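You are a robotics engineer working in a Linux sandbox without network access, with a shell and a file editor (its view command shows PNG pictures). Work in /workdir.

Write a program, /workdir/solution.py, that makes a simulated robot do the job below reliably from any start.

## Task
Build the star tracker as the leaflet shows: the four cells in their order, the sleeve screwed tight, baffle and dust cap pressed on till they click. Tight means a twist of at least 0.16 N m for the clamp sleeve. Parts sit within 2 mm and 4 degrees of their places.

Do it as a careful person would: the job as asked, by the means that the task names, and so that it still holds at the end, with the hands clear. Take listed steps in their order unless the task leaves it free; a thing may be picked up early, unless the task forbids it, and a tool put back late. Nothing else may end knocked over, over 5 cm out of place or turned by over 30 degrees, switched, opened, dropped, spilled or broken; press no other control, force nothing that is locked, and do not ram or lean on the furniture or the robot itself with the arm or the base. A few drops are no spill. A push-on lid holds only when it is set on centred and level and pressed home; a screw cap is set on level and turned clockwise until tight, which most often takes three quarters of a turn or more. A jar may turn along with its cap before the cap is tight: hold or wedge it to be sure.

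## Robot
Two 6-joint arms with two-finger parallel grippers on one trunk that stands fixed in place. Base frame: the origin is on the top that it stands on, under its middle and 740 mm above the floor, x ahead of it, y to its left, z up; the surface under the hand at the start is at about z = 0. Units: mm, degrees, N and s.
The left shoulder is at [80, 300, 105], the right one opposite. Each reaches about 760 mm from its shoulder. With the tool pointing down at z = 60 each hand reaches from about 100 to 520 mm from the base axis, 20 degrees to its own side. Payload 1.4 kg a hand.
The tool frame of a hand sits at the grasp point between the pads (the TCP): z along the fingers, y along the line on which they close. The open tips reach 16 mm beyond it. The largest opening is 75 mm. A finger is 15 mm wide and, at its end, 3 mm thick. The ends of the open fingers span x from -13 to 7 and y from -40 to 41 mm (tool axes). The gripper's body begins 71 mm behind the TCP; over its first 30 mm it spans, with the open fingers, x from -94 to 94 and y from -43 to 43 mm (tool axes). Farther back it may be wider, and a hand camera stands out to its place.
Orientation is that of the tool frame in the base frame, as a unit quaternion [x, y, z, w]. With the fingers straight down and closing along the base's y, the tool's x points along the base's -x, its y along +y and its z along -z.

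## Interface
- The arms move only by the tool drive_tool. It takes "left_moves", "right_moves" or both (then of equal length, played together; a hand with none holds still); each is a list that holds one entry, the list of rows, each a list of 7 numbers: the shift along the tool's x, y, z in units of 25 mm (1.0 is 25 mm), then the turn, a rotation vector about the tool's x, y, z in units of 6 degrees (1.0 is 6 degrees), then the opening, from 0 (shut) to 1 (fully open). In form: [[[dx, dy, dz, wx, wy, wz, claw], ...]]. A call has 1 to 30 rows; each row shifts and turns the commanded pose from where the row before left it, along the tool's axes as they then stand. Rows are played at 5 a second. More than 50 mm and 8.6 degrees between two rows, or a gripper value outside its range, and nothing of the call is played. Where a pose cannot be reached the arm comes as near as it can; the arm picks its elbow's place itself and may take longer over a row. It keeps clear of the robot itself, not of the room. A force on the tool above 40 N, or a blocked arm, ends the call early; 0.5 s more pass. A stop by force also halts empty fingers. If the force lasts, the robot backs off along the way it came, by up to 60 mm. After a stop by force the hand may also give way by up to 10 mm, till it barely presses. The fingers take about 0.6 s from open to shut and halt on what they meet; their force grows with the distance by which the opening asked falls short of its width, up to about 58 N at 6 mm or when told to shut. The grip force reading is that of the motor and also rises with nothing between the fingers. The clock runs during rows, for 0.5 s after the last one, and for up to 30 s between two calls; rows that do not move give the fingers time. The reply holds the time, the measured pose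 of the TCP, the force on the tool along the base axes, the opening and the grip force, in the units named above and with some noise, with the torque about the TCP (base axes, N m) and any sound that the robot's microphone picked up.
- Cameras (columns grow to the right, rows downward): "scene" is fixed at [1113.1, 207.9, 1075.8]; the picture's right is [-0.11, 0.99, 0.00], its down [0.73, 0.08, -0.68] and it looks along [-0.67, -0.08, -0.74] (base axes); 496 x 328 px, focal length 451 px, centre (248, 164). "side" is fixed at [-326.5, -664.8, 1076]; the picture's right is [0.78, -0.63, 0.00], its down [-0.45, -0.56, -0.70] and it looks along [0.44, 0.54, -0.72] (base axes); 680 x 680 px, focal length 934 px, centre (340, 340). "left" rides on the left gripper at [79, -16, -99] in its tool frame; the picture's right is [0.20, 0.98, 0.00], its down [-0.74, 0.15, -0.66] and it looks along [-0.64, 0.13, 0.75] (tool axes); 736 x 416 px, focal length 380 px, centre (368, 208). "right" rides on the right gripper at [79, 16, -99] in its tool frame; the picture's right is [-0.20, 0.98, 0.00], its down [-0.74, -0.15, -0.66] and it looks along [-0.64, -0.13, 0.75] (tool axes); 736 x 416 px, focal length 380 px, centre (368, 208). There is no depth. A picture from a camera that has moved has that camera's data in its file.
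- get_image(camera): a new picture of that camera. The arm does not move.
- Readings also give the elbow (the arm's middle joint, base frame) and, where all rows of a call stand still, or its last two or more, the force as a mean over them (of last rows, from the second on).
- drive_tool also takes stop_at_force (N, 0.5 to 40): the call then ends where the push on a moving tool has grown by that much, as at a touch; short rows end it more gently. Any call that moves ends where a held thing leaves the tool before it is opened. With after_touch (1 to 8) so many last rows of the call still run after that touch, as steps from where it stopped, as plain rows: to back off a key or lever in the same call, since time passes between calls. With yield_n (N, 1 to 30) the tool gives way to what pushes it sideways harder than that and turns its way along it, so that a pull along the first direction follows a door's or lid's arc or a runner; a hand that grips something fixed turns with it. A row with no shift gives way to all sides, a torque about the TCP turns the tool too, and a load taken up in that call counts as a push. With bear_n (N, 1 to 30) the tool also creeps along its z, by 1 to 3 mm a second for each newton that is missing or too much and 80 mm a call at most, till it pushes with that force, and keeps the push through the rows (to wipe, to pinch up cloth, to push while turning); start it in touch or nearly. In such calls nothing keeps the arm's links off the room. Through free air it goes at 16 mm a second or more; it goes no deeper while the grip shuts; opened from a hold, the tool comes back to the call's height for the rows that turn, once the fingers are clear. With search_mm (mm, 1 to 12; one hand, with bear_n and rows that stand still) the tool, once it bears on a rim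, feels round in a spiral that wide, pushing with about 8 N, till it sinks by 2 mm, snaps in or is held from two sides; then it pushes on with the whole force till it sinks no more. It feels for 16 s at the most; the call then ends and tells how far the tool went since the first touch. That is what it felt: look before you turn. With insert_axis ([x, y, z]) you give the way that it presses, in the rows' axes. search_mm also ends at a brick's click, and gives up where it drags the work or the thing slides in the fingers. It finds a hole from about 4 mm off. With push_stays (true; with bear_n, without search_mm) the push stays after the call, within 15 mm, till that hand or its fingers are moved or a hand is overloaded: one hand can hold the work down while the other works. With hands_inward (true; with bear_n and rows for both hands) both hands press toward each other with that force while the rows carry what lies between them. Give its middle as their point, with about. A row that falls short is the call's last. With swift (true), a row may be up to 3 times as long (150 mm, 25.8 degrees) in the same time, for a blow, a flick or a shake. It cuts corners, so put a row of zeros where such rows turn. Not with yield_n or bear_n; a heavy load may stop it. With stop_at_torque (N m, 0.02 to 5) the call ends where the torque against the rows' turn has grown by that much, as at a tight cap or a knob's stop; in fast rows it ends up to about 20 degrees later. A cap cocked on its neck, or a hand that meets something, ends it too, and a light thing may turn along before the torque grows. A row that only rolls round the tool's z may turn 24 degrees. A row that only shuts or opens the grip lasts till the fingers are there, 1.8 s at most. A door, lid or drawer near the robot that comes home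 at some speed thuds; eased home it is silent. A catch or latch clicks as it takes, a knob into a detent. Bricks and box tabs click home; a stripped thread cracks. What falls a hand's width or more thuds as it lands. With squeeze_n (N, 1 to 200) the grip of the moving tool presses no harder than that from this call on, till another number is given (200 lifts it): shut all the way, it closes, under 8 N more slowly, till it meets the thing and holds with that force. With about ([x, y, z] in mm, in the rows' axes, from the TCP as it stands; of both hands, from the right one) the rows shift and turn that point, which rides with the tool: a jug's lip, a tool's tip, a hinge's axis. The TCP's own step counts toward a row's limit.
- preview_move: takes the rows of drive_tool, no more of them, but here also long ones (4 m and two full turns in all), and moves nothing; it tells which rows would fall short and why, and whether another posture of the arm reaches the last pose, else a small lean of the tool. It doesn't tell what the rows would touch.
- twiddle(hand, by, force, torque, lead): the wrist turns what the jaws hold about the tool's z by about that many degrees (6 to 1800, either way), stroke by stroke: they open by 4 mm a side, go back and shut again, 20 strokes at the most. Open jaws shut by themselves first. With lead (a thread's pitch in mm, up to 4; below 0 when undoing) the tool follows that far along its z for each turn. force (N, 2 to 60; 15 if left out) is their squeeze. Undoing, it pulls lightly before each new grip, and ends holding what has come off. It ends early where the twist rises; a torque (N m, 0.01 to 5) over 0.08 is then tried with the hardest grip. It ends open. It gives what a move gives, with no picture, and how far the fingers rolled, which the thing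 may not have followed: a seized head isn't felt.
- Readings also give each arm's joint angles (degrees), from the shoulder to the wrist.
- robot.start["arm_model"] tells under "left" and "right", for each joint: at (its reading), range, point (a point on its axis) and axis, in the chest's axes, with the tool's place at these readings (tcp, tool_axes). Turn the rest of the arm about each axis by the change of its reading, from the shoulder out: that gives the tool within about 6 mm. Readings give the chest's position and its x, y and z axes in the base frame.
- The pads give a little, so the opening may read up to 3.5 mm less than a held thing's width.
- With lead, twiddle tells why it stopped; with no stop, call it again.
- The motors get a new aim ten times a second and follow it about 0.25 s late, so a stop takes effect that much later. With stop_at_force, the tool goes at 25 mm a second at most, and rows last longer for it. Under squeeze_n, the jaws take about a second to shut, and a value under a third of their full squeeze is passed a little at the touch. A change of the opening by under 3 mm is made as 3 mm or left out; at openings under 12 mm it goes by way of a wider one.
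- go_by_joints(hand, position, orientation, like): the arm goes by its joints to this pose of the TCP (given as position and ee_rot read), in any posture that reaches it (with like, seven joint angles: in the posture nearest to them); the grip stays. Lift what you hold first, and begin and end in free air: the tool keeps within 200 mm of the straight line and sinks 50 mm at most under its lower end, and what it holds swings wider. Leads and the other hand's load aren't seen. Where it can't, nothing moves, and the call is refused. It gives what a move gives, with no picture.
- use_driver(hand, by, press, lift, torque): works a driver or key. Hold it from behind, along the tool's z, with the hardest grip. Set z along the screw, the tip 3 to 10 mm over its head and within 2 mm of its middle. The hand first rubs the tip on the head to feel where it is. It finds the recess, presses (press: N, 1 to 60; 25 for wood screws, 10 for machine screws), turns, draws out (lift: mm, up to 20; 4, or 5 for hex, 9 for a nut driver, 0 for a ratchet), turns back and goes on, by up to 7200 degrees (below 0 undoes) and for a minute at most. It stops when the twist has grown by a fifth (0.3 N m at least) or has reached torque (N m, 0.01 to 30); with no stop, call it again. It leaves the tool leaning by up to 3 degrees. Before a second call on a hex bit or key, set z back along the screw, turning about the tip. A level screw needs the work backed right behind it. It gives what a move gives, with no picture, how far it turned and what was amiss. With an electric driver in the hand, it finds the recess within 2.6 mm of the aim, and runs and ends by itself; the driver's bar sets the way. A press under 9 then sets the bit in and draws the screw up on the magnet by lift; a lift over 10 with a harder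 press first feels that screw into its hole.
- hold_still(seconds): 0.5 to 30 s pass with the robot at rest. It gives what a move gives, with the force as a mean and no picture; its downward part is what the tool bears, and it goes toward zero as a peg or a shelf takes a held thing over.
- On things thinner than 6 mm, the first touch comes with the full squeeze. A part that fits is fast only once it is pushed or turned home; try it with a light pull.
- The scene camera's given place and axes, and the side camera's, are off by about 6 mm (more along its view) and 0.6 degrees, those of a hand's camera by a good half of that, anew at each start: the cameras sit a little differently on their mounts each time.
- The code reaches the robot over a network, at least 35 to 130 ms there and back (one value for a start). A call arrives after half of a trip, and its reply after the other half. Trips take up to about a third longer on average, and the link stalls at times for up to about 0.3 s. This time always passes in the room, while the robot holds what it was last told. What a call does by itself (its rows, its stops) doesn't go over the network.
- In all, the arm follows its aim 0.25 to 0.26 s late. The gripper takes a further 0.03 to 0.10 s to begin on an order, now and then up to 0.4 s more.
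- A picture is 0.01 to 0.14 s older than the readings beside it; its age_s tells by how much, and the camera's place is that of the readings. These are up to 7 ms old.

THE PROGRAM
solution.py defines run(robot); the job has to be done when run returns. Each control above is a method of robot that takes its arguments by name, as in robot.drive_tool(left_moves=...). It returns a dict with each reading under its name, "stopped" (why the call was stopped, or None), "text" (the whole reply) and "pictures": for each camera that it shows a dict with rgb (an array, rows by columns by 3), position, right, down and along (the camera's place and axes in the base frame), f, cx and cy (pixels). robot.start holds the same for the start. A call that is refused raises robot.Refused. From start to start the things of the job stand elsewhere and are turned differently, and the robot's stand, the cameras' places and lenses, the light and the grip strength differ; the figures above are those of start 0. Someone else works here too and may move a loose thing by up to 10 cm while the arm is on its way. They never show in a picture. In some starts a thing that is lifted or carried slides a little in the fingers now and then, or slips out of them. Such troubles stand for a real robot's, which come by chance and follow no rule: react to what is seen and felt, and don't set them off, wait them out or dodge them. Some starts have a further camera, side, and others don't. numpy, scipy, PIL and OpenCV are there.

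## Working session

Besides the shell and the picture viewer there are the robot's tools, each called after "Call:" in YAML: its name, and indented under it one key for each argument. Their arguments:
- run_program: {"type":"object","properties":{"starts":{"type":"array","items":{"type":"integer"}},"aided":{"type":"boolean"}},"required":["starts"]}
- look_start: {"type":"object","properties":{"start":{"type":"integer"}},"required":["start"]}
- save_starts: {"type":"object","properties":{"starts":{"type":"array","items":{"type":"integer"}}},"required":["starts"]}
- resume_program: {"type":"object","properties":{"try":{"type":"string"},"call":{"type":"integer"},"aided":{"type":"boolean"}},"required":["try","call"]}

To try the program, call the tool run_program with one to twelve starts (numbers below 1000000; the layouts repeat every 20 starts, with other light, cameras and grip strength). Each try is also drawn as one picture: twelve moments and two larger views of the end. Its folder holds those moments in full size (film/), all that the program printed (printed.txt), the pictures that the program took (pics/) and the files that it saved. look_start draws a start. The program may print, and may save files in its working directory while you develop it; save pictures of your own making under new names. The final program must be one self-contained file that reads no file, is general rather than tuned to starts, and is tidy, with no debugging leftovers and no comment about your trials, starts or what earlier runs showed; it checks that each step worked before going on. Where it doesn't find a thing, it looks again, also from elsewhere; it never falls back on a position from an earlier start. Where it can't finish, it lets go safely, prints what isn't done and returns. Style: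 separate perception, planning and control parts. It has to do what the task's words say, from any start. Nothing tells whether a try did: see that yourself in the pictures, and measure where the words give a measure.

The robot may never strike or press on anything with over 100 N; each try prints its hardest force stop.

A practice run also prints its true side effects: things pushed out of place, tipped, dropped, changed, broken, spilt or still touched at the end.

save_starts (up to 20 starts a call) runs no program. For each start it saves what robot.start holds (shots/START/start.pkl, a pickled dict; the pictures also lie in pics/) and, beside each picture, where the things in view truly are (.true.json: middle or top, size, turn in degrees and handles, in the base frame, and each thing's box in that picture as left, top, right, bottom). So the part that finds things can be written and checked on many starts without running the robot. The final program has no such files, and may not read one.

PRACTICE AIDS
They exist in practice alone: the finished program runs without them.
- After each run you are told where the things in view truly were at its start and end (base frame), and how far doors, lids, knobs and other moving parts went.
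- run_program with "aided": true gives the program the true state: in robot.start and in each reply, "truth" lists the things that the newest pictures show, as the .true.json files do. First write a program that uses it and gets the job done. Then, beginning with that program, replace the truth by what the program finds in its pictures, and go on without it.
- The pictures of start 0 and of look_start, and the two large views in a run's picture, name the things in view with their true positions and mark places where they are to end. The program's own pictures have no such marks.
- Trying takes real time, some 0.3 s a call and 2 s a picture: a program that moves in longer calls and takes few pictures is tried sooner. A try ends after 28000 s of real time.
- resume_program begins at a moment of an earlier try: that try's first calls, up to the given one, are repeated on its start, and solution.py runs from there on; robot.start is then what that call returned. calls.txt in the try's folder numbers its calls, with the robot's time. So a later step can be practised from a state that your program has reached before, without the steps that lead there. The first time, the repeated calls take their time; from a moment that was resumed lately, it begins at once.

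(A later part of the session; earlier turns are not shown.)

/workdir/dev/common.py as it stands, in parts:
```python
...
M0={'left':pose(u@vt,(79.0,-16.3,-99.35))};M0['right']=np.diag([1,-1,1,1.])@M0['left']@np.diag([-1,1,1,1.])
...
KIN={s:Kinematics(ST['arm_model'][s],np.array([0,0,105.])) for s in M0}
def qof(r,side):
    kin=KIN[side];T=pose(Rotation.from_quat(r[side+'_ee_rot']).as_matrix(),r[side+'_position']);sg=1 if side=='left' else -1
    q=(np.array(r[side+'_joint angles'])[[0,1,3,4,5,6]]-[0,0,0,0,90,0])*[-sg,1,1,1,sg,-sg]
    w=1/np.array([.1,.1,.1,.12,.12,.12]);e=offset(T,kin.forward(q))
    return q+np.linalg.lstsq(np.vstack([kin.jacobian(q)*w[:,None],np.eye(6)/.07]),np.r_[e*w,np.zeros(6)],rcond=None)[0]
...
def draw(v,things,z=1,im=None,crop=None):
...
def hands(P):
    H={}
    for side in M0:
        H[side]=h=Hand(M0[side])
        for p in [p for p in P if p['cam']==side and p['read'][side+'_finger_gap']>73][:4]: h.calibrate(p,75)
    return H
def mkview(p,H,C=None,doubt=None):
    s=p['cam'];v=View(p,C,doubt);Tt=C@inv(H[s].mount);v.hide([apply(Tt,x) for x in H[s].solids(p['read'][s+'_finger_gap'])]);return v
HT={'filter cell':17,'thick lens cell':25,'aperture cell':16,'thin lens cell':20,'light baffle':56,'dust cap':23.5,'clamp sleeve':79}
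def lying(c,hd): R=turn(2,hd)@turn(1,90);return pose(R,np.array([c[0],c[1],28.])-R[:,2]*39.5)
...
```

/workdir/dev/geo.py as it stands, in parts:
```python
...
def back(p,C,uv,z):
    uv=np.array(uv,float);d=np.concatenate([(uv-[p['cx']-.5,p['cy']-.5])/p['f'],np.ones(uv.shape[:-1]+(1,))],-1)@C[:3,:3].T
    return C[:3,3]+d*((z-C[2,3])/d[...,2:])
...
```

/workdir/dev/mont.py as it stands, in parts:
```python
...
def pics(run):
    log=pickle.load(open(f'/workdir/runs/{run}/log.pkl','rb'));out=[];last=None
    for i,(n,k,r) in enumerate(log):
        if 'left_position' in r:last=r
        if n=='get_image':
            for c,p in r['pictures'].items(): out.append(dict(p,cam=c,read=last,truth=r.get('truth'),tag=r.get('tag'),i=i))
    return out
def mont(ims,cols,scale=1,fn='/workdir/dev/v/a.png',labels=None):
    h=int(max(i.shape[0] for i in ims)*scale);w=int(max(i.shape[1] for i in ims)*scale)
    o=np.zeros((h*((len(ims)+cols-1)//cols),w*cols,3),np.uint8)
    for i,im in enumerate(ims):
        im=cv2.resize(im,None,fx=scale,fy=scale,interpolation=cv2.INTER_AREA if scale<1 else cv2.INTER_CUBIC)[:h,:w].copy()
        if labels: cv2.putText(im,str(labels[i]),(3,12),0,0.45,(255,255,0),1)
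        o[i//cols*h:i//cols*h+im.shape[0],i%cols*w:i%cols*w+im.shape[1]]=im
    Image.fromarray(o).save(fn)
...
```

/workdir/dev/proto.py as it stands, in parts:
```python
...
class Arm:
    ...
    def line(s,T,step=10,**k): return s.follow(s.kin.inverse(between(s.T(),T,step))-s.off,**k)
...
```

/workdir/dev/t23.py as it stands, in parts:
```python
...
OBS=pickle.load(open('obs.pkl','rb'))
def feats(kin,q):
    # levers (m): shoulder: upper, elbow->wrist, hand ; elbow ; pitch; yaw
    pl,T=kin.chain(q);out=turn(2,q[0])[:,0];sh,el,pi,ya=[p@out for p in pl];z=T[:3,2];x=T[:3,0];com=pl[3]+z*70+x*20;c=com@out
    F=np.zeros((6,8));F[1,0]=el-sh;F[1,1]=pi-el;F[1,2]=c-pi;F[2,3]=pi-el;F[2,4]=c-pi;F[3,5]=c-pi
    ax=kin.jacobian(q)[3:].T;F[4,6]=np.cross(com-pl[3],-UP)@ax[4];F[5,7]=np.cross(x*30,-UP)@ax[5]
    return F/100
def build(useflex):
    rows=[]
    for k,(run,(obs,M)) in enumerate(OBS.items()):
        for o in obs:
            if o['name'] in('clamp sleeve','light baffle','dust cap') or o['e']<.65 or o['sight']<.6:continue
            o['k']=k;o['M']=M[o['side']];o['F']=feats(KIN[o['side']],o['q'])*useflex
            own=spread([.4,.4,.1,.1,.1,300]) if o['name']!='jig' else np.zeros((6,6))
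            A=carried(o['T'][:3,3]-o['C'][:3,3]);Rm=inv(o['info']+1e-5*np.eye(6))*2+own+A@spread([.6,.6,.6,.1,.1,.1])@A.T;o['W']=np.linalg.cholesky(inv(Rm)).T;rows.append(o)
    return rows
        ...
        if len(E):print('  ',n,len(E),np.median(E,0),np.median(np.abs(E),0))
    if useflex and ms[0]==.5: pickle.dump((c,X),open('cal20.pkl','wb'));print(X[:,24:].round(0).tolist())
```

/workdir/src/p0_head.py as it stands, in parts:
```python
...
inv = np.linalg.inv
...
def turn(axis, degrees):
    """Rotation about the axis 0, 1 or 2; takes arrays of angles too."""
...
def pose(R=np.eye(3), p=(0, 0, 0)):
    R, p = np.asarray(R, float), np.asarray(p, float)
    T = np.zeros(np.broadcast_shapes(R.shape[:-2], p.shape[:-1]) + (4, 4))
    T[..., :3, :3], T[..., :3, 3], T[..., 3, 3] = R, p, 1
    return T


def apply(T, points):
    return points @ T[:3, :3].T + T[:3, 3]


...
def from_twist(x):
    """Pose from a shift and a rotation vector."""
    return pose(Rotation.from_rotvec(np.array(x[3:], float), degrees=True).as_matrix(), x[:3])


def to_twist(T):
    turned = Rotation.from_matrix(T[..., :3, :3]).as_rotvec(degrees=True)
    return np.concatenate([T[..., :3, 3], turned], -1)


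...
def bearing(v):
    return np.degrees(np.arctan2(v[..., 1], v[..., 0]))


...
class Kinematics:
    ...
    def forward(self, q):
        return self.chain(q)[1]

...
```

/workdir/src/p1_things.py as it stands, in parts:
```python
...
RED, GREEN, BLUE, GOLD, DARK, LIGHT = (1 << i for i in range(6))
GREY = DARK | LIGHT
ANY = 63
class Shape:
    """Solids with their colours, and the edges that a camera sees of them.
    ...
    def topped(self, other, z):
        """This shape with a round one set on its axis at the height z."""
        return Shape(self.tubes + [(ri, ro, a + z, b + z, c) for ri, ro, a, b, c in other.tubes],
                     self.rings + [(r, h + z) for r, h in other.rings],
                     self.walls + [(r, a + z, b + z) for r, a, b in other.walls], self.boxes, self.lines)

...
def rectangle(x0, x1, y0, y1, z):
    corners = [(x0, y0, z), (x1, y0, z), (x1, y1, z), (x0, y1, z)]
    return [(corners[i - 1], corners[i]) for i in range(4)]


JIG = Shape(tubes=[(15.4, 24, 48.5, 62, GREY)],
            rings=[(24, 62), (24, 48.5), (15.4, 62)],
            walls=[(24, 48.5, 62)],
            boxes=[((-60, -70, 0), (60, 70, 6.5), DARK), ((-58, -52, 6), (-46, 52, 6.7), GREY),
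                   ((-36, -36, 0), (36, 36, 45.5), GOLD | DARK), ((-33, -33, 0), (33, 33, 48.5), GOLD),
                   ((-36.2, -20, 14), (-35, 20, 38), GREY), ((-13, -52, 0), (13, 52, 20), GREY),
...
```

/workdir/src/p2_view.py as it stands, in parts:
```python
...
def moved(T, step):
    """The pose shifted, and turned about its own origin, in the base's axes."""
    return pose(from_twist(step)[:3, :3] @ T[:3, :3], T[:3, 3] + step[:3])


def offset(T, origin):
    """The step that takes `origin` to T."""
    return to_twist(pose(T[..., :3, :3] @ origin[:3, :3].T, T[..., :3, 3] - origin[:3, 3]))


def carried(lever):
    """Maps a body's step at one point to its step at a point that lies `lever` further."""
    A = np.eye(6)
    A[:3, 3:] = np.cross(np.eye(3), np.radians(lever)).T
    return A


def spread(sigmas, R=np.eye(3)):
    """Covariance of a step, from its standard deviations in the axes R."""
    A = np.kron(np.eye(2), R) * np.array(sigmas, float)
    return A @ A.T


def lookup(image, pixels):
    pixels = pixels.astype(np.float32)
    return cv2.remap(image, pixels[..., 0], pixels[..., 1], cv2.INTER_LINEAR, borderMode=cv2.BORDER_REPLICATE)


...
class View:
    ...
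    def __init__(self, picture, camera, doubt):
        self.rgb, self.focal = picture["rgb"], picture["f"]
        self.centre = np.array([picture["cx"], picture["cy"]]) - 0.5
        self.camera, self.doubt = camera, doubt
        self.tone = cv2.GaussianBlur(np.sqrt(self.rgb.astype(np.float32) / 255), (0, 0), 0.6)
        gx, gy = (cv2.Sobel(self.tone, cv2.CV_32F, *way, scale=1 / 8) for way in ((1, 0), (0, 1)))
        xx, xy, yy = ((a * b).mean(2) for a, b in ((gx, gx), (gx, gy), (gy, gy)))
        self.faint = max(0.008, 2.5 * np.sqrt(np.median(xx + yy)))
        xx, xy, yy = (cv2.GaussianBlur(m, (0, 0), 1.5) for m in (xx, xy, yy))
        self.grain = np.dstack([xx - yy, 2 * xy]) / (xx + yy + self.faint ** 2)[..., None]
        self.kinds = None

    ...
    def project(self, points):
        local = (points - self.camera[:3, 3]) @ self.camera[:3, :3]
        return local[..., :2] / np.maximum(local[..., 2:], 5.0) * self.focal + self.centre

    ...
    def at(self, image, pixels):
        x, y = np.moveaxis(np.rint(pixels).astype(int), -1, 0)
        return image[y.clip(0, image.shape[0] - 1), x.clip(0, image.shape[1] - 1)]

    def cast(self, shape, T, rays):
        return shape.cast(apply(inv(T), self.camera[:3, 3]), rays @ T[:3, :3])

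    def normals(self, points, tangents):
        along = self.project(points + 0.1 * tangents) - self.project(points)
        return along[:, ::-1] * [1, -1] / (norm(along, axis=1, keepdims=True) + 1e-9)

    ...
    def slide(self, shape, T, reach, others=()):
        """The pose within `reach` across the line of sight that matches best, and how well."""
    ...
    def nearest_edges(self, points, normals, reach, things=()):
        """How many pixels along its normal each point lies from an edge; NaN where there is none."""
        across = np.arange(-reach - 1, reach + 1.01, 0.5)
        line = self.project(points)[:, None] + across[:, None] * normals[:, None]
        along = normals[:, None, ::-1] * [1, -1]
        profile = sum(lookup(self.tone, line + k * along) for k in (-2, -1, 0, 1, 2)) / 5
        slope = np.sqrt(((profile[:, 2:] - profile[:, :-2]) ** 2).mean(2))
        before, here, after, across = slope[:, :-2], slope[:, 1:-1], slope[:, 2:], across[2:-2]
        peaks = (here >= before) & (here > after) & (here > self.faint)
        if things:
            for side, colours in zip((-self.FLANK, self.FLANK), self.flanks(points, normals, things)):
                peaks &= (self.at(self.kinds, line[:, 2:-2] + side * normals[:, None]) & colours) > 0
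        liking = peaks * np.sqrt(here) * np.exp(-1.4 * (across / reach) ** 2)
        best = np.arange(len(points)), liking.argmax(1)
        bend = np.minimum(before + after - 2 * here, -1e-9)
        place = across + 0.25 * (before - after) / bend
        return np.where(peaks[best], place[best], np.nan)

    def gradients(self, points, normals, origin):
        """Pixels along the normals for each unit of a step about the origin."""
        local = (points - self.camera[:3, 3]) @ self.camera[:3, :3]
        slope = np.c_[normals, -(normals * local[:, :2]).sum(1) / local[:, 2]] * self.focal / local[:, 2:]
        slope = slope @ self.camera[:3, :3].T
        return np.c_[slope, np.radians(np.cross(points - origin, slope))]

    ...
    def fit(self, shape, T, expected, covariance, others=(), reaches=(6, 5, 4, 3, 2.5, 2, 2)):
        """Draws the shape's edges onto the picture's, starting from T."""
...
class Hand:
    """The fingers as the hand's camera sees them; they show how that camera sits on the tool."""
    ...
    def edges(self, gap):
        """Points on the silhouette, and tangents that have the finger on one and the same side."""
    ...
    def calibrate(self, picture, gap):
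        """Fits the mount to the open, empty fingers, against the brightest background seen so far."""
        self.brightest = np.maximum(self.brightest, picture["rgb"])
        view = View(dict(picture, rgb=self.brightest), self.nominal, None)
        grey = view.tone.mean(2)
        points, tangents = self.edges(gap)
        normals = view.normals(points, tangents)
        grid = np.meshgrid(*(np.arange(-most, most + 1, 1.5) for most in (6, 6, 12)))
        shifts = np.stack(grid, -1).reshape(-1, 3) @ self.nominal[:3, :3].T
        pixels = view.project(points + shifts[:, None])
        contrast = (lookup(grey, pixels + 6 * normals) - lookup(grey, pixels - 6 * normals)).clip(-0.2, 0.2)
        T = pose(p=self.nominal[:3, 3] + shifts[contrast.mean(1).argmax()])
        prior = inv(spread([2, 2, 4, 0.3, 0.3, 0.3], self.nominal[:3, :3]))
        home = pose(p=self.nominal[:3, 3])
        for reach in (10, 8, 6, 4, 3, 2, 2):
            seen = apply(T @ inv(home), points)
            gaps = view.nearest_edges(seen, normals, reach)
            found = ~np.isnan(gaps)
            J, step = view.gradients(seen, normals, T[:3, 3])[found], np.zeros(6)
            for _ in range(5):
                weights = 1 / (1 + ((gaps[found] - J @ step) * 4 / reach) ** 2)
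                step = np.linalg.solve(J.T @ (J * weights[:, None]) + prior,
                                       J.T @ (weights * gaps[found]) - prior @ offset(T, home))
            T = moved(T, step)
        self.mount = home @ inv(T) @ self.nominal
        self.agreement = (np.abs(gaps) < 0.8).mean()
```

```bash
cd /workdir && cat > dev/t24.py <<'E'
from common import *
import p2_view
exec(open('t23.py').read().split('def build')[0].split('\n',2)[2])
c,X=pickle.load(open('cal20.pkl','rb'));GAM=float(sys.argv[1])
G=dict(px=60,py=70,pz=6.5,p0=0,hh=36,hz=45.5,mR=24,mz=62,m0=48.5,mr=15.4,l0=-58,l1=-46,ly=52,cR=22.5,cs=5,cr=15.3,cd=5.5,cf=15.3,h1=17,h2=25,h3=16,h4=20,
 sR=28,sr=24.7,s0=0,sb=71,sB=28,cO=24,cI=19,st=79,bR=29,bW=29,br=26,bz=56,kR=29,k1=10.5,k0=7,kr=13,kt=23.5)
def shapes(g):
    class o:pass
    o.__dict__;globals().update(g);S={}
    S['jig']=Shape([(mr,mR,m0,mz,GREY)],[(mR,mz),(mR,m0),(mr,mz)],[(mR,48.5,62)],[((-px,-py,-1),(px,py,pz),DARK),((l0,-ly,6),(l1,ly,pz+.2),GREY),((-hh,-hh,0),(hh,hh,hz),GOLD|DARK),((-33,-33,0),(33,33,m0),GOLD),((-hh-.1,-20,14),(-35,20,38),GREY),((-13,-52,0),(13,52,20),GREY),((-11,-11,48),(11,11,56),ANY)],rectangle(-px,px,-py,py,pz)+rectangle(-px,px,-py,py,p0)+rectangle(l0,l1,-ly,ly,pz+.2)+rectangle(-hh,hh,-hh,hh,hz))
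    for n,h,col,w in(('filter cell',h1,RED,ANY),('thick lens cell',h2,BLUE,ANY),('aperture cell',h3,LIGHT,DARK),('thin lens cell',h4,GREEN,ANY)):
        S[n]=Shape([(cr,cR,cs,h,col),(0,15.6,5,h-cd,w)],[(cR,h),(cR,cs),(cr,h),(cf,h-cd)],[(cR,5,h)])
    S['clamp sleeve']=Shape([(sr,min(sR,sB),s0,sb,DARK),(cI,cO,69,st,GREY)],[(sR,s0),(sr,s0),(sB,sb),(cO,st),(cI,st)],[(sR,0,45),(cO,71,79)])
    S['light baffle']=Shape([(br+.5,min(bR,bW),15,bz,LIGHT),(br,br+1.1,15,bz-.05,DARK),(0,26.5,14,16,DARK)],[(bR,bz),(br,bz)],[(bW,20,56)])
    S['dust cap']=Shape([(0,25,0,7,RED),(0,kR,k0,k1,RED),(0,kr,10,kt,RED)],[(kR,k1),(kR,k0),(kr,kt)],[(kr,10.5,23.5)])
    return S
views=[]
for k,(run,(obs,M)) in enumerate(OBS.items()):
    P=pics(run);H={s:Hand(M0[s]) for s in M}
    for s in M:H[s].mount=M[s]
    for i in sorted({o['i'] for o in obs}):
        O=[o for o in obs if o['i']==i and o['d']<420 and o['sight']>.55]
        if len(O)<3:continue
        o=O[0];y=X[k][:12] if o['side']=='left' else X[k][12:24];C=KIN[o['side']].forward(o['q']+y[:6]+feats(KIN[o['side']],o['q'])@c)@M[o['side']]@from_twist(y[6:])
        v=mkview(P[i],H,C);v.tone=cv2.GaussianBlur((v.rgb.astype(np.float32)/255)**GAM,(0,0),.6);v.faint*=.6 if GAM>.6 else 1;v.grain=None;th=[]
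        for o in O:
            T=o['T'] if o['name']!='jig' else pose(p=np.r_[np.round(X[k,24:26]/10)*10,0]) if abs(X[k,24:26]-np.round(X[k,24:26]/10)*10).max()<4 else None
            if o['name']=='clamp sleeve':T=lying(apply(T,np.array([0,0,39.5])),bearing((C@o['rel'])[:3,2]))
            if T is not None:th.append([o['name'],T])
        views.append([v,C.copy(),th,k])
print(len(views));keys=list(G);G0=dict(G)
for W in(6,4,3,2,2,2):
    S=shapes(G);SS=[shapes(dict(G,**{k:G[k]+1e-4})) for k in keys];Hh=np.eye(len(keys))*.5;gg=-.5*np.array([G[k]-G0[k] for k in keys]);back=[];allr=[]
    for v,C0,th,k in views:
        Js=[];rs=[];things=[(S[n],T) for n,T in th];nn=6+len(th)*3
        for j,(n,T) in enumerate(th):
            eye=apply(inv(T),v.camera[:3,3]);P0,T0=S[n].edges(eye);Pw=apply(T,P0);d=norm(Pw-v.camera[:3,3],axis=1);ry=(Pw-v.camera[:3,3])/d[:,None]
            ok=np.all([v.cast(*t,ry)[0]>d for t in things],0)&(v.at(v.kinds,v.project(Pw))>0)
            if ok.sum()<10:continue
            N=v.normals(Pw,T0@T[:3,:3].T);gap=np.full(len(Pw),np.nan);gap[ok]=v.nearest_edges(Pw[ok],N[ok],W,things);ok=~np.isnan(gap)
            Jc=v.gradients(Pw,N,v.camera[:3,3]);J=np.zeros((len(Pw),nn+len(keys)));J[:,:6]=-Jc;J[:,6+3*j:9+3*j]=v.gradients(Pw,N,apply(T,S[n].middle))[:,[0,1,5]]
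            for a,S2 in enumerate(SS):
                P1=S2[n].edges(eye)[0]
                if P1.shape==P0.shape:J[:,nn+a]=(((P1-P0)@T[:3,:3].T)*Jc[:,:3]).sum(1)/1e-4
            Js.append(J[ok]);rs.append(gap[ok])
        J=np.vstack(Js);r=np.concatenate(rs);w=1/(1+(r*4/W)**2);A=J.T@(J*w[:,None]);b=J.T@(w*r);pw=1/np.r_[[1.5]*3+[.3]*3,[.5,.5,3]*len(th)]**2
        A[:nn,:nn]+=np.diag(pw);b[:6]-=pw[:6]*offset(v.camera,C0);Ai=inv(A[:nn,:nn]);back.append((Ai@b[:nn],Ai@A[:nn,nn:]));Hh+=A[nn:,nn:]-A[nn:,:nn]@back[-1][1];gg+=b[nn:]-A[nn:,:nn]@back[-1][0];allr.append(r)
    dg=np.linalg.solve(Hh,gg)*(W<5)
    for a,k in enumerate(keys):G[k]+=dg[a]
    for (v,C0,th,k),(x0,B) in zip(views,back):
        x=x0-B@dg;v.camera=moved(v.camera,x[:6])
        for j,t in enumerate(th):
            if t[0]=='clamp sleeve':t[1]=lying(apply(t[1],np.array([0,0,39.5])),bearing(t[1][:3,2])+x[8+3*j])
r=np.concatenate(allr);print(GAM,len(r),np.median(np.abs(r)),{k:round(float(x),2) for k,x in G.items()})
E
cd dev && (python3 t24.py .5 & python3 t24.py 1; wait; python3 t24.py 2.2)
```

```text
74
1.0 36848 0.5091773974709213 {'px': 59.86, 'py': 69.83, 'pz': 7.67, 'p0': 1.59, 'hh': 35.95, 'hz': 46.05, 'mR': 23.89, 'mz': 62.28, 'm0': 50.41, 'mr': 14.94, 'l0': -57.44, 'l1': -45.72, 'ly': 51.24, 'cR': 22.38, 'cs': 6.19, 'cr': 15.2, 'cd': 5.47, 'cf': 15.37, 'h1': 17.21, 'h2': 25.28, 'h3': 16.72, 'h4': 20.09, 'sR': 27.73, 'sr': 25.52, 's0': 0.05, 'sb': 71.56, 'sB': 27.67, 'cO': 23.79, 'cI': 19.01, 'st': 79.26, 'bR': 28.58, 'bW': 28.66, 'br': 25.65, 'bz': 56.45, 'kR': 29.06, 'k1': 9.51, 'k0': 7.4, 'kr': 13.68, 'kt': 23.17}
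74
0.5 36186 0.5199746182188392 {'px': 59.7, 'py': 69.64, 'pz': 7.59, 'p0': 1.51, 'hh': 35.9, 'hz': 46.0, 'mR': 23.89, 'mz': 62.26, 'm0': 50.72, 'mr': 14.86, 'l0': -57.53, 'l1': -45.43, 'ly': 51.37, 'cR': 22.35, 'cs': 6.13, 'cr': 15.12, 'cd': 4.91, 'cf': 15.27, 'h1': 17.05, 'h2': 25.17, 'h3': 16.66, 'h4': 19.88, 'sR': 27.6, 'sr': 25.16, 's0': 0.05, 'sb': 71.5, 'sB': 27.6, 'cO': 23.86, 'cI': 18.79, 'st': 79.14, 'bR': 28.71, 'bW': 28.67, 'br': 25.31, 'bz': 56.46, 'kR': 29.14, 'k1': 8.95, 'k0': 7.19, 'kr': 13.68, 'kt': 22.85}
74
2.2 33565 0.45561278238892555 {'px': 60.04, 'py': 70.03, 'pz': 7.8, 'p0': 1.45, 'hh': 36.07, 'hz': 46.1, 'mR': 23.93, 'mz': 62.2, 'm0': 52.46, 'mr': 15.08, 'l0': -57.36, 'l1': -46.07, 'ly': 50.62, 'cR': 22.46, 'cs': 6.14, 'cr': 15.48, 'cd': 5.5, 'cf': 15.3, 'h1': 17.19, 'h2': 25.34, 'h3': 16.53, 'h4': 20.3, 'sR': 27.82, 'sr': 27.29, 's0': -0.13, 'sb': 71.47, 'sB': 27.83, 'cO': 23.92, 'cI': 19.75, 'st': 79.03, 'bR': 28.1, 'bW': 28.69, 'br': 26.03, 'bz': 56.41, 'kR': 29.15, 'k1': 9.36, 'k0': 7.41, 'kr': 13.63, 'kt': 23.34}
```

```bash
cd /workdir && python3 - <<'E'
s=open('src/p2_view.py').read()
s=s.replace('''        self.tone = cv2.GaussianBlur(np.sqrt(self.rgb.astype(np.float32) / 255), (0, 0), 0.6)
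        gx, gy = (cv2.Sobel(self.tone, cv2.CV_32F,''','''        self.light = cv2.GaussianBlur((self.rgb.astype(np.float32) / 255) ** 2.2 + 0.002, (0, 0), 0.6)
        gx, gy = (cv2.Sobel(self.light ** 0.25, cv2.CV_32F,''')
s=s.replace('''        profile = sum(lookup(self.tone, line + k * along) for k in (-2, -1, 0, 1, 2)) / 5
        slope = np.sqrt(((profile[:, 2:] - profile[:, :-2]) ** 2).mean(2))
        before, here, after, across = slope[:, :-2], slope[:, 1:-1], slope[:, 2:], across[2:-2]
        peaks = (here >= before) & (here > after) & (here > self.faint)
''','''        profile = sum(lookup(self.light, line + k * along) for k in (-2, -1, 0, 1, 2)) / 5
        slope, contrast = (np.sqrt(((p[:, 2:] - p[:, :-2]) ** 2).mean(2)) for p in (profile, profile ** 0.25))
        before, here, after = slope[:, :-2], slope[:, 1:-1], slope[:, 2:]
        contrast, across = contrast[:, 1:-1], across[2:-2]
        peaks = (here >= before) & (here > after) & (contrast > self.faint)
''').replace("peaks * np.sqrt(here)","peaks * np.sqrt(contrast)").replace("grey = view.tone.mean(2)","grey = view.light.mean(2) ** 0.25")
open('src/p2_view.py','w').write(s)
s=open('src/p1_things.py').read()
s=s[:s.index('JIG = Shape')]+'''JIG = Shape(tubes=[(15.2, 24, 48.5, 62, GREY)],
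            rings=[(24, 62), (15.2, 62)],
            walls=[(24, 52, 62)],
            boxes=[((-60, -70, 1), (60, 70, 7.7), DARK), ((-57.4, -51, 6), (-46, 51, 8), LIGHT),
                   ((-36, -36, 0), (36, 36, 46), GOLD | DARK), ((-34, -34, 0), (34, 34, 48.5), GOLD | DARK),
                   ((-36.2, -22, 14), (-35, 22, 38), GREY), ((-13, -52, 0), (13, 52, 21), GREY),
                   ((-11, -11, 48), (11, 11, 56), ANY)],
            lines=rectangle(-60, 60, -70, 70, 7.7) + rectangle(-60, 60, -70, 70, 1.2)
            + rectangle(-57.4, -46, -51, 51, 8) + rectangle(-36, 36, -36, 36, 46))


def cell_shape(height, colour, window):
    return Shape(tubes=[(15.4, 22.5, 5.9, height, colour), (13, 15, 0, 6, colour),
                        (0, 15.8, 6, height - 5.5, window)],
                 rings=[(22.5, height), (22.5, 5.9), (15.4, height), (15.3, height - 5.5)],
                 walls=[(22.5, 6, height)])


SHAPES = {
    "filter cell": cell_shape(17, RED, ANY),
    "thick lens cell": cell_shape(25, BLUE, ANY),
    "aperture cell": cell_shape(16, LIGHT, GREY),
    "thin lens cell": cell_shape(20, GREEN, ANY),
    "clamp sleeve": Shape([(25.3, 27.8, 0, 71.2, DARK), (19, 24, 69, 79, GREY)],
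                          [(27.8, 0), (25.3, 0), (27.8, 71.2), (24, 79), (19, 79)], [(27.8, 0, 45), (24, 71, 79)]),
    "light baffle": Shape([(26.3, 28.7, 15, 56, LIGHT), (26, 27, 15, 55.99, DARK), (0, 26.5, 14, 16, DARK),
                           (16, 24, 7, 15, LIGHT), (16, 19, 0, 7, LIGHT)],
                          [(28.7, 56), (26, 56)], [(28.7, 20, 56)]),
    "dust cap": Shape([(0, 25, 0, 7, RED), (0, 29.1, 7.1, 9.3, RED), (0, 13.6, 9, 23.1, RED)],
                      [(29.1, 9.3), (29.1, 7.1), (13.6, 23.1)], [(13.6, 10, 23)]),
}
'''
open('src/p1_things.py','w').write(s)
E
cat > dev/t25.py <<'E'
from common import *
CAL=pickle.load(open('cal8.pkl','rb'));H=hands(pics('004_start8'))
FEET={'filter cell':57,'thick lens cell':69,'aperture cell':89,'thin lens cell':100,'clamp sleeve':53,'light baffle':125,'dust cap':174}
def cam(p):
    s=p['cam'];sg=1 if s=='left' else -1;return KIN[s].forward(qof(p['read'],s)+CAL[s][0][:6]*[-sg,1,1,1,sg,-sg])@from_twist(CAL[s][0][6:])@CAL[s][1]
def stack(n):
    sh=JIG
    for k in list(FEET)[:n]: sh=sh.topped(SHAPES[k],FEET[k])
    return sh
def tp(p,name):
    t=[t for t in p['truth'] if t['name']==name][0];return pose(p=np.array(t['centre'])-[0,0,HT[name]/2]),t
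if __name__=='__main__':
  A=pics('009_start8');B=pics('014_start8');C=pics('018_start8');ims=[]
  for p,n in[(A[2],0),(A[7],1),(A[12],2),(A[17],3),(B[8],4),(B[18],5),(C[5],5),(C[17],6),(C[13],6)]:
    v=mkview(p,H,cam(p));name=list(FEET)[n];J=pose(p=[280,20,0]);S=stack(n);th=[]
    if p is not B[18]:
        T,t=tp(p,name);T1,sc=v.slide(SHAPES[name],T,12);m=v.fit(SHAPES[name],T1,T,spread([6,6,6,4,4,.1]),reaches=(12,10,8,6,5,4,3,2,2));th=[(SHAPES[name],m.pose)]
        o=f"{p['tag']} part {to_twist(m.pose)} true {T[:3,3]} tilt {t['tilt']} e{m.edge_share:.2f} c{m.colour_share:.2f} sd {np.sqrt(np.diag(m.covariance))}"
    if p is not C[13]:
        Ac=carried(J[:3,3]-v.camera[:3,3]);J1,sc=v.slide(S,J,8,th);k=v.fit(S,J1,J,Ac@spread([2,2,2,.5,.5,.5])@Ac.T,th,reaches=(8,6,5,4,3,2,2));th.append((S,k.pose))
        o+=f"\n    stack {to_twist(k.pose)} e{k.edge_share:.2f} c{k.colour_share:.2f} n{k.points} rel {to_twist(inv(k.pose)@m.pose)}"
    print(o);ims.append(draw(v,th,2)[:620,440:1040])
  mont(ims,3)
E
cd dev && python3 t25.py
```

```text
filter hover part [281.48  17.11  64.08   2.41  -1.43   0.  ] true [283.   15.   64.5] tilt 1 e0.67 c0.98 sd [0.35 0.35 0.43 0.55 0.54 0.1 ]
    stack [277.11  21.84   0.24   0.36   0.26   0.3 ] e0.80 c0.94 n141 rel [ 4.05 -4.35 63.89  2.04 -1.7  -0.29]
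thick hover part [279.98  23.13  76.36  -0.37   0.07   0.  ] true [281.   24.   76.5] tilt 0 e0.63 c0.98 sd [0.28 0.27 0.29 0.36 0.35 0.1 ]
    stack [278.95  18.64  -1.1   -0.27   0.17   0.07] e0.82 c0.96 n198 rel [ 0.8   4.12 77.48 -0.1  -0.11 -0.07]
aperture hover part [277.49  16.56 100.81  -0.47  -0.94  -0.  ] true [279.  17.  99.] tilt 1 e0.42 c0.78 sd [0.5  0.41 0.5  0.54 0.6  0.1 ]
    stack [279.68  19.2    0.1   -0.02  -0.05  -0.16] e0.71 c0.92 n280 rel [ -2.09  -2.68 100.71  -0.44  -0.89   0.16]
thin hover part [281.86  20.09 106.39  -2.09  -2.43  -0.  ] true [281.  21. 107.] tilt 1 e0.66 c0.99 sd [0.34 0.33 0.35 0.46 0.47 0.1 ]
    stack [279.9   19.48  -0.12  -0.03  -0.04  -0.17] e0.66 c0.91 n308 rel [  2.03   0.56 106.51  -2.06  -2.39   0.17]
hover part [282.24  19.28 128.75  -1.87  -0.29   0.  ] true [281.   21.  128.5] tilt 3 e0.83 c1.00 sd [0.25 0.24 0.07 0.26 0.26 0.1 ]
    stack [278.97  21.26  -0.42  -0.03   0.5    0.08] e0.42 c0.94 n178 rel [  2.14  -2.03 129.19  -1.85  -0.79  -0.09]
hover part [282.24  19.28 128.75  -1.87  -0.29   0.  ] true [281.   21.  128.5] tilt 3 e0.83 c1.00 sd [0.25 0.24 0.07 0.26 0.26 0.1 ]
    stack [278.97  21.26  -0.42  -0.03   0.5    0.08] e0.42 c0.94 n178 rel [  2.14  -2.03 129.19  -1.85  -0.79  -0.09]
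    stack [279.49  19.59   1.74  -0.25   0.46  -0.05] e0.47 c0.91 n261 rel [  1.72  -0.86 127.03  -1.62  -0.75   0.04]
hover part [278.16  20.57 136.62   1.56   0.05   0.  ] true [280.  20. 137.] tilt 2 e0.47 c0.96 sd [0.56 0.43 0.24 0.21 0.28 0.1 ]
    stack [278.66  21.05   0.53   0.3    0.16   0.04] e0.52 c0.91 n132 rel [ -0.88   0.23 136.09   1.26  -0.1   -0.03]
hover part [280.86  20.03 183.04   0.24  -1.75  -0.  ] true [279.    21.   182.25] tilt 2 e0.58 c0.94 sd [0.37 0.27 0.22 0.28 0.33 0.1 ]
    stack [282.22  18.35   2.55  -0.45  -0.52   0.02] e0.51 c0.92 n122 rel [  0.27   0.28 180.5    0.69  -1.23  -0.03]
cap at part [250.65 375.09  -0.71   1.06   0.08   0.  ] true [254.   371.     0.25] tilt 0 e0.57 c0.93 sd [0.3  0.18 0.19 0.26 0.3  0.1 ]
```

View /workdir/dev/v/a.png

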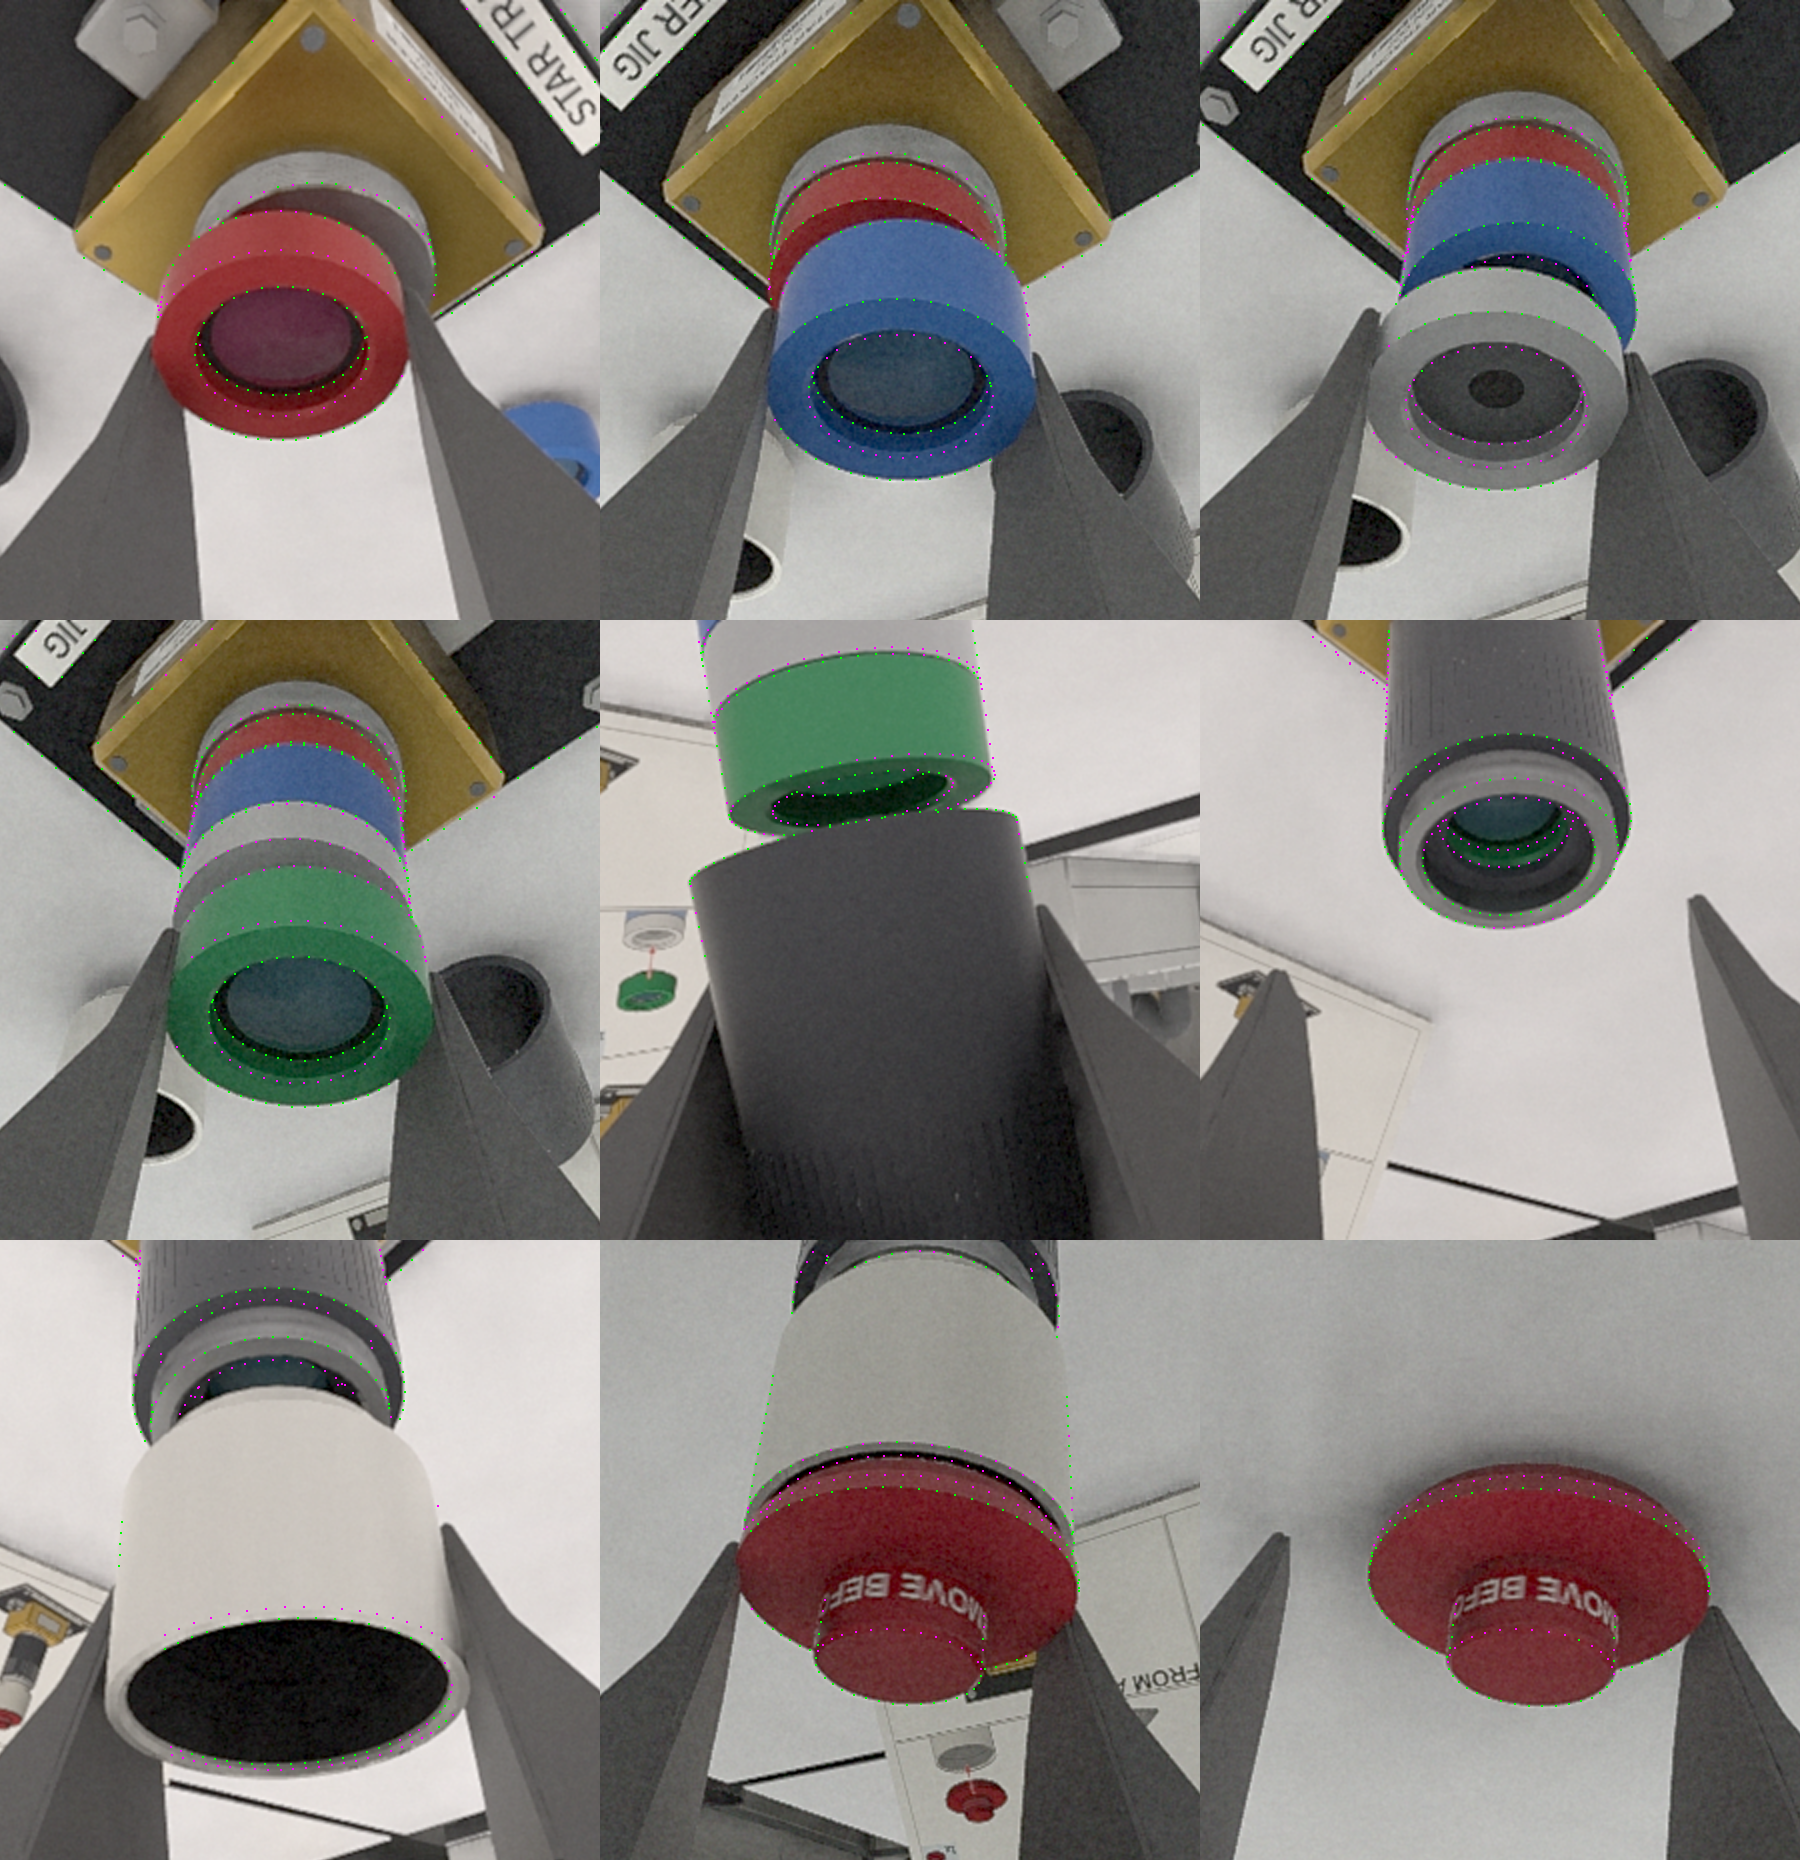

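```bash
cd /workdir/dev && cat > t26.py <<'E'
from t25 import *
def side(v,T,z0,z1,k=6):
    eye=apply(inv(T),v.camera[:3,3]);u=turn(2,bearing(eye)+90)[:,0];r,z=np.meshgrid(np.arange(-36,36,1/k),np.arange(z1,z0,-1/k))
    im=lookup(gam(v.rgb),v.project(apply(T,r[...,None]*u+z[...,None]*UP)))
    for x in range(-30,31,10):cv2.line(im,((x+36)*k,0),((x+36)*k,8),(255,0,0))
    for zz in range(z0,z1,5):cv2.line(im,(0,(z1-zz)*k),(10,(z1-zz)*k),(255,0,0));cv2.putText(im,str(zz),(12,(z1-zz)*k+4),0,.35,(255,0,0))
    print('elev',np.degrees(np.arctan2(eye[2]-(z0+z1)/2,norm(eye[:2]))),norm(eye));return im
C=pics('018_start8');ims=[];B=pics('014_start8')
for p,name in[(C[11],'light baffle'),(C[15],'light baffle'),(C[22],'dust cap'),(B[17],'clamp sleeve')]:
    v=mkview(p,H,cam(p));T,t=tp(p,name);T1,sc=v.slide(SHAPES[name],T,12);m=v.fit(SHAPES[name],T1,T,spread([2,2,2,1,1,.1]),reaches=(12,10,8,6,5,4,3,2,2));print(to_twist(m.pose),T[:3,3],m.edge_share)
    ims.append(side(v,m.pose,-15,85))
mont(ims,4)
E
python3 t26.py
```

```text
[277.67  16.33 129.5    3.29  -3.36   0.04] [279.  19. 129.] 0.2787878787878788
elev 46.139417536795676 191.4672528274854
[278.15  14.94 127.26   1.22  -0.43   0.  ] [279.  19. 129.] 0.07272727272727272
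elev 44.88097445360111 192.70566799117404
[283.52  16.67 178.35  -0.16  -0.59  -0.  ] [283.    16.   178.25] 0.25
elev 30.502679575141922 172.26505251558322
[278.79  21.31  54.34   1.1    0.46   0.  ] [280.   20.   55.5] 0.7703703703703704
elev 11.094983430396354 189.80489383433468
```

View /workdir/dev/v/a.png

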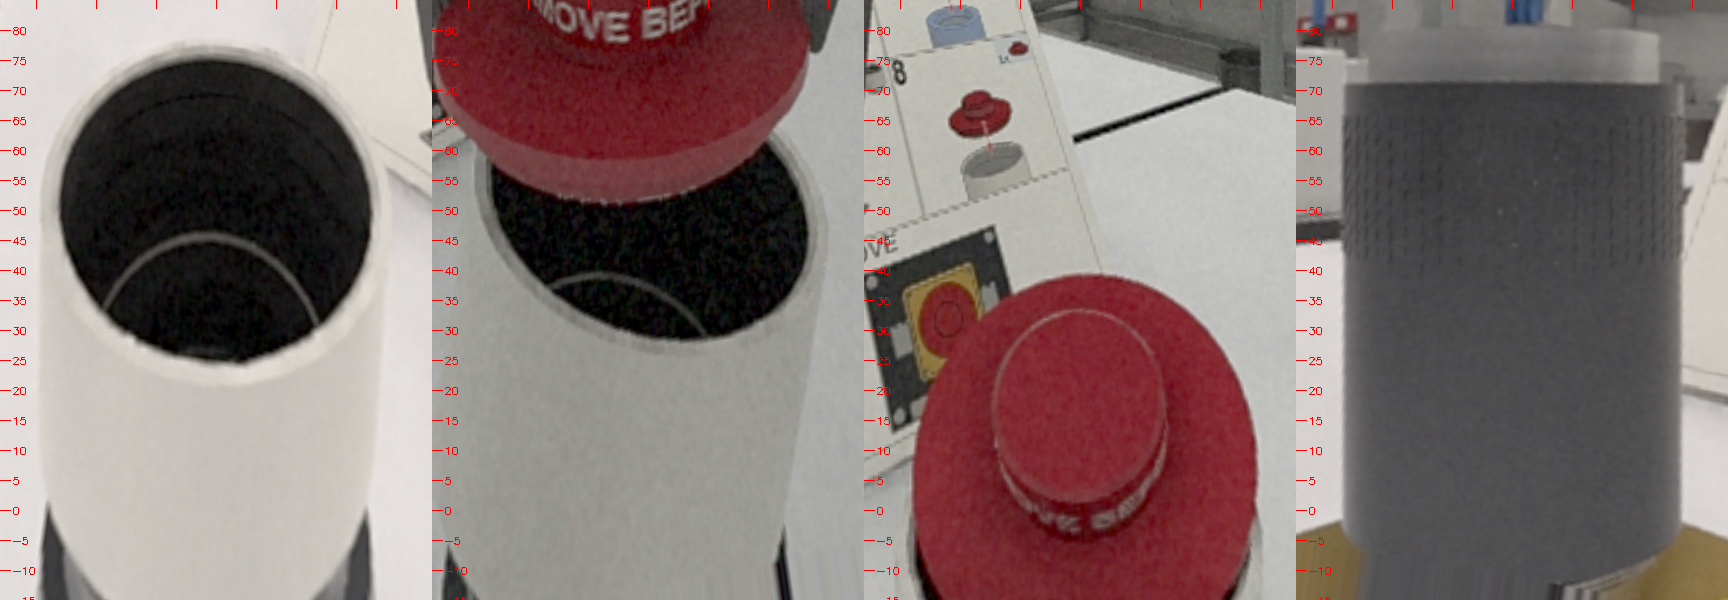

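```bash
cd /workdir/dev && python3 - <<'E'
from common import *
exec(open('t26.py').read().split('C=pics')[0].split('\n',1)[1])
ims=[]
from t25 import cam,H,tp
cands=[]
for run in('004_start8','009_start8','010_start8','012_start8','014_start8'):
    for p in pics(run):
        if not p.get('truth') or not [t for t in p['truth'] if t['name']=='light baffle']:continue
        T,t=tp(p,'light baffle');C=cam(p);e=C[:3,3]-T[:3,3]-[0,0,20];cands.append((np.degrees(np.arctan2(e[2],norm(e[:2])))+norm(e)/20,p,T))
for _,p,T in sorted(cands,key=lambda a:a[0]):
    v=mkview(p,H,cam(p));S=SHAPES['light baffle'];T1,sc=v.slide(S,T,12);m=v.fit(S,T1,T,spread([3,3,3,.5,.5,.1]))
    if m.in_sight>.9 and m.edge_share>.5: ims.append(side(v,m.pose,-25,75))
    if len(ims)==4:break
mont(ims,4)
E
```

```text
elev 23.644885388817404 330.43934407012216
elev 23.65273180650469 330.51870496382116
elev 23.698886742392506 330.5024933662724
elev 23.853177998400362 330.24403377311273
```

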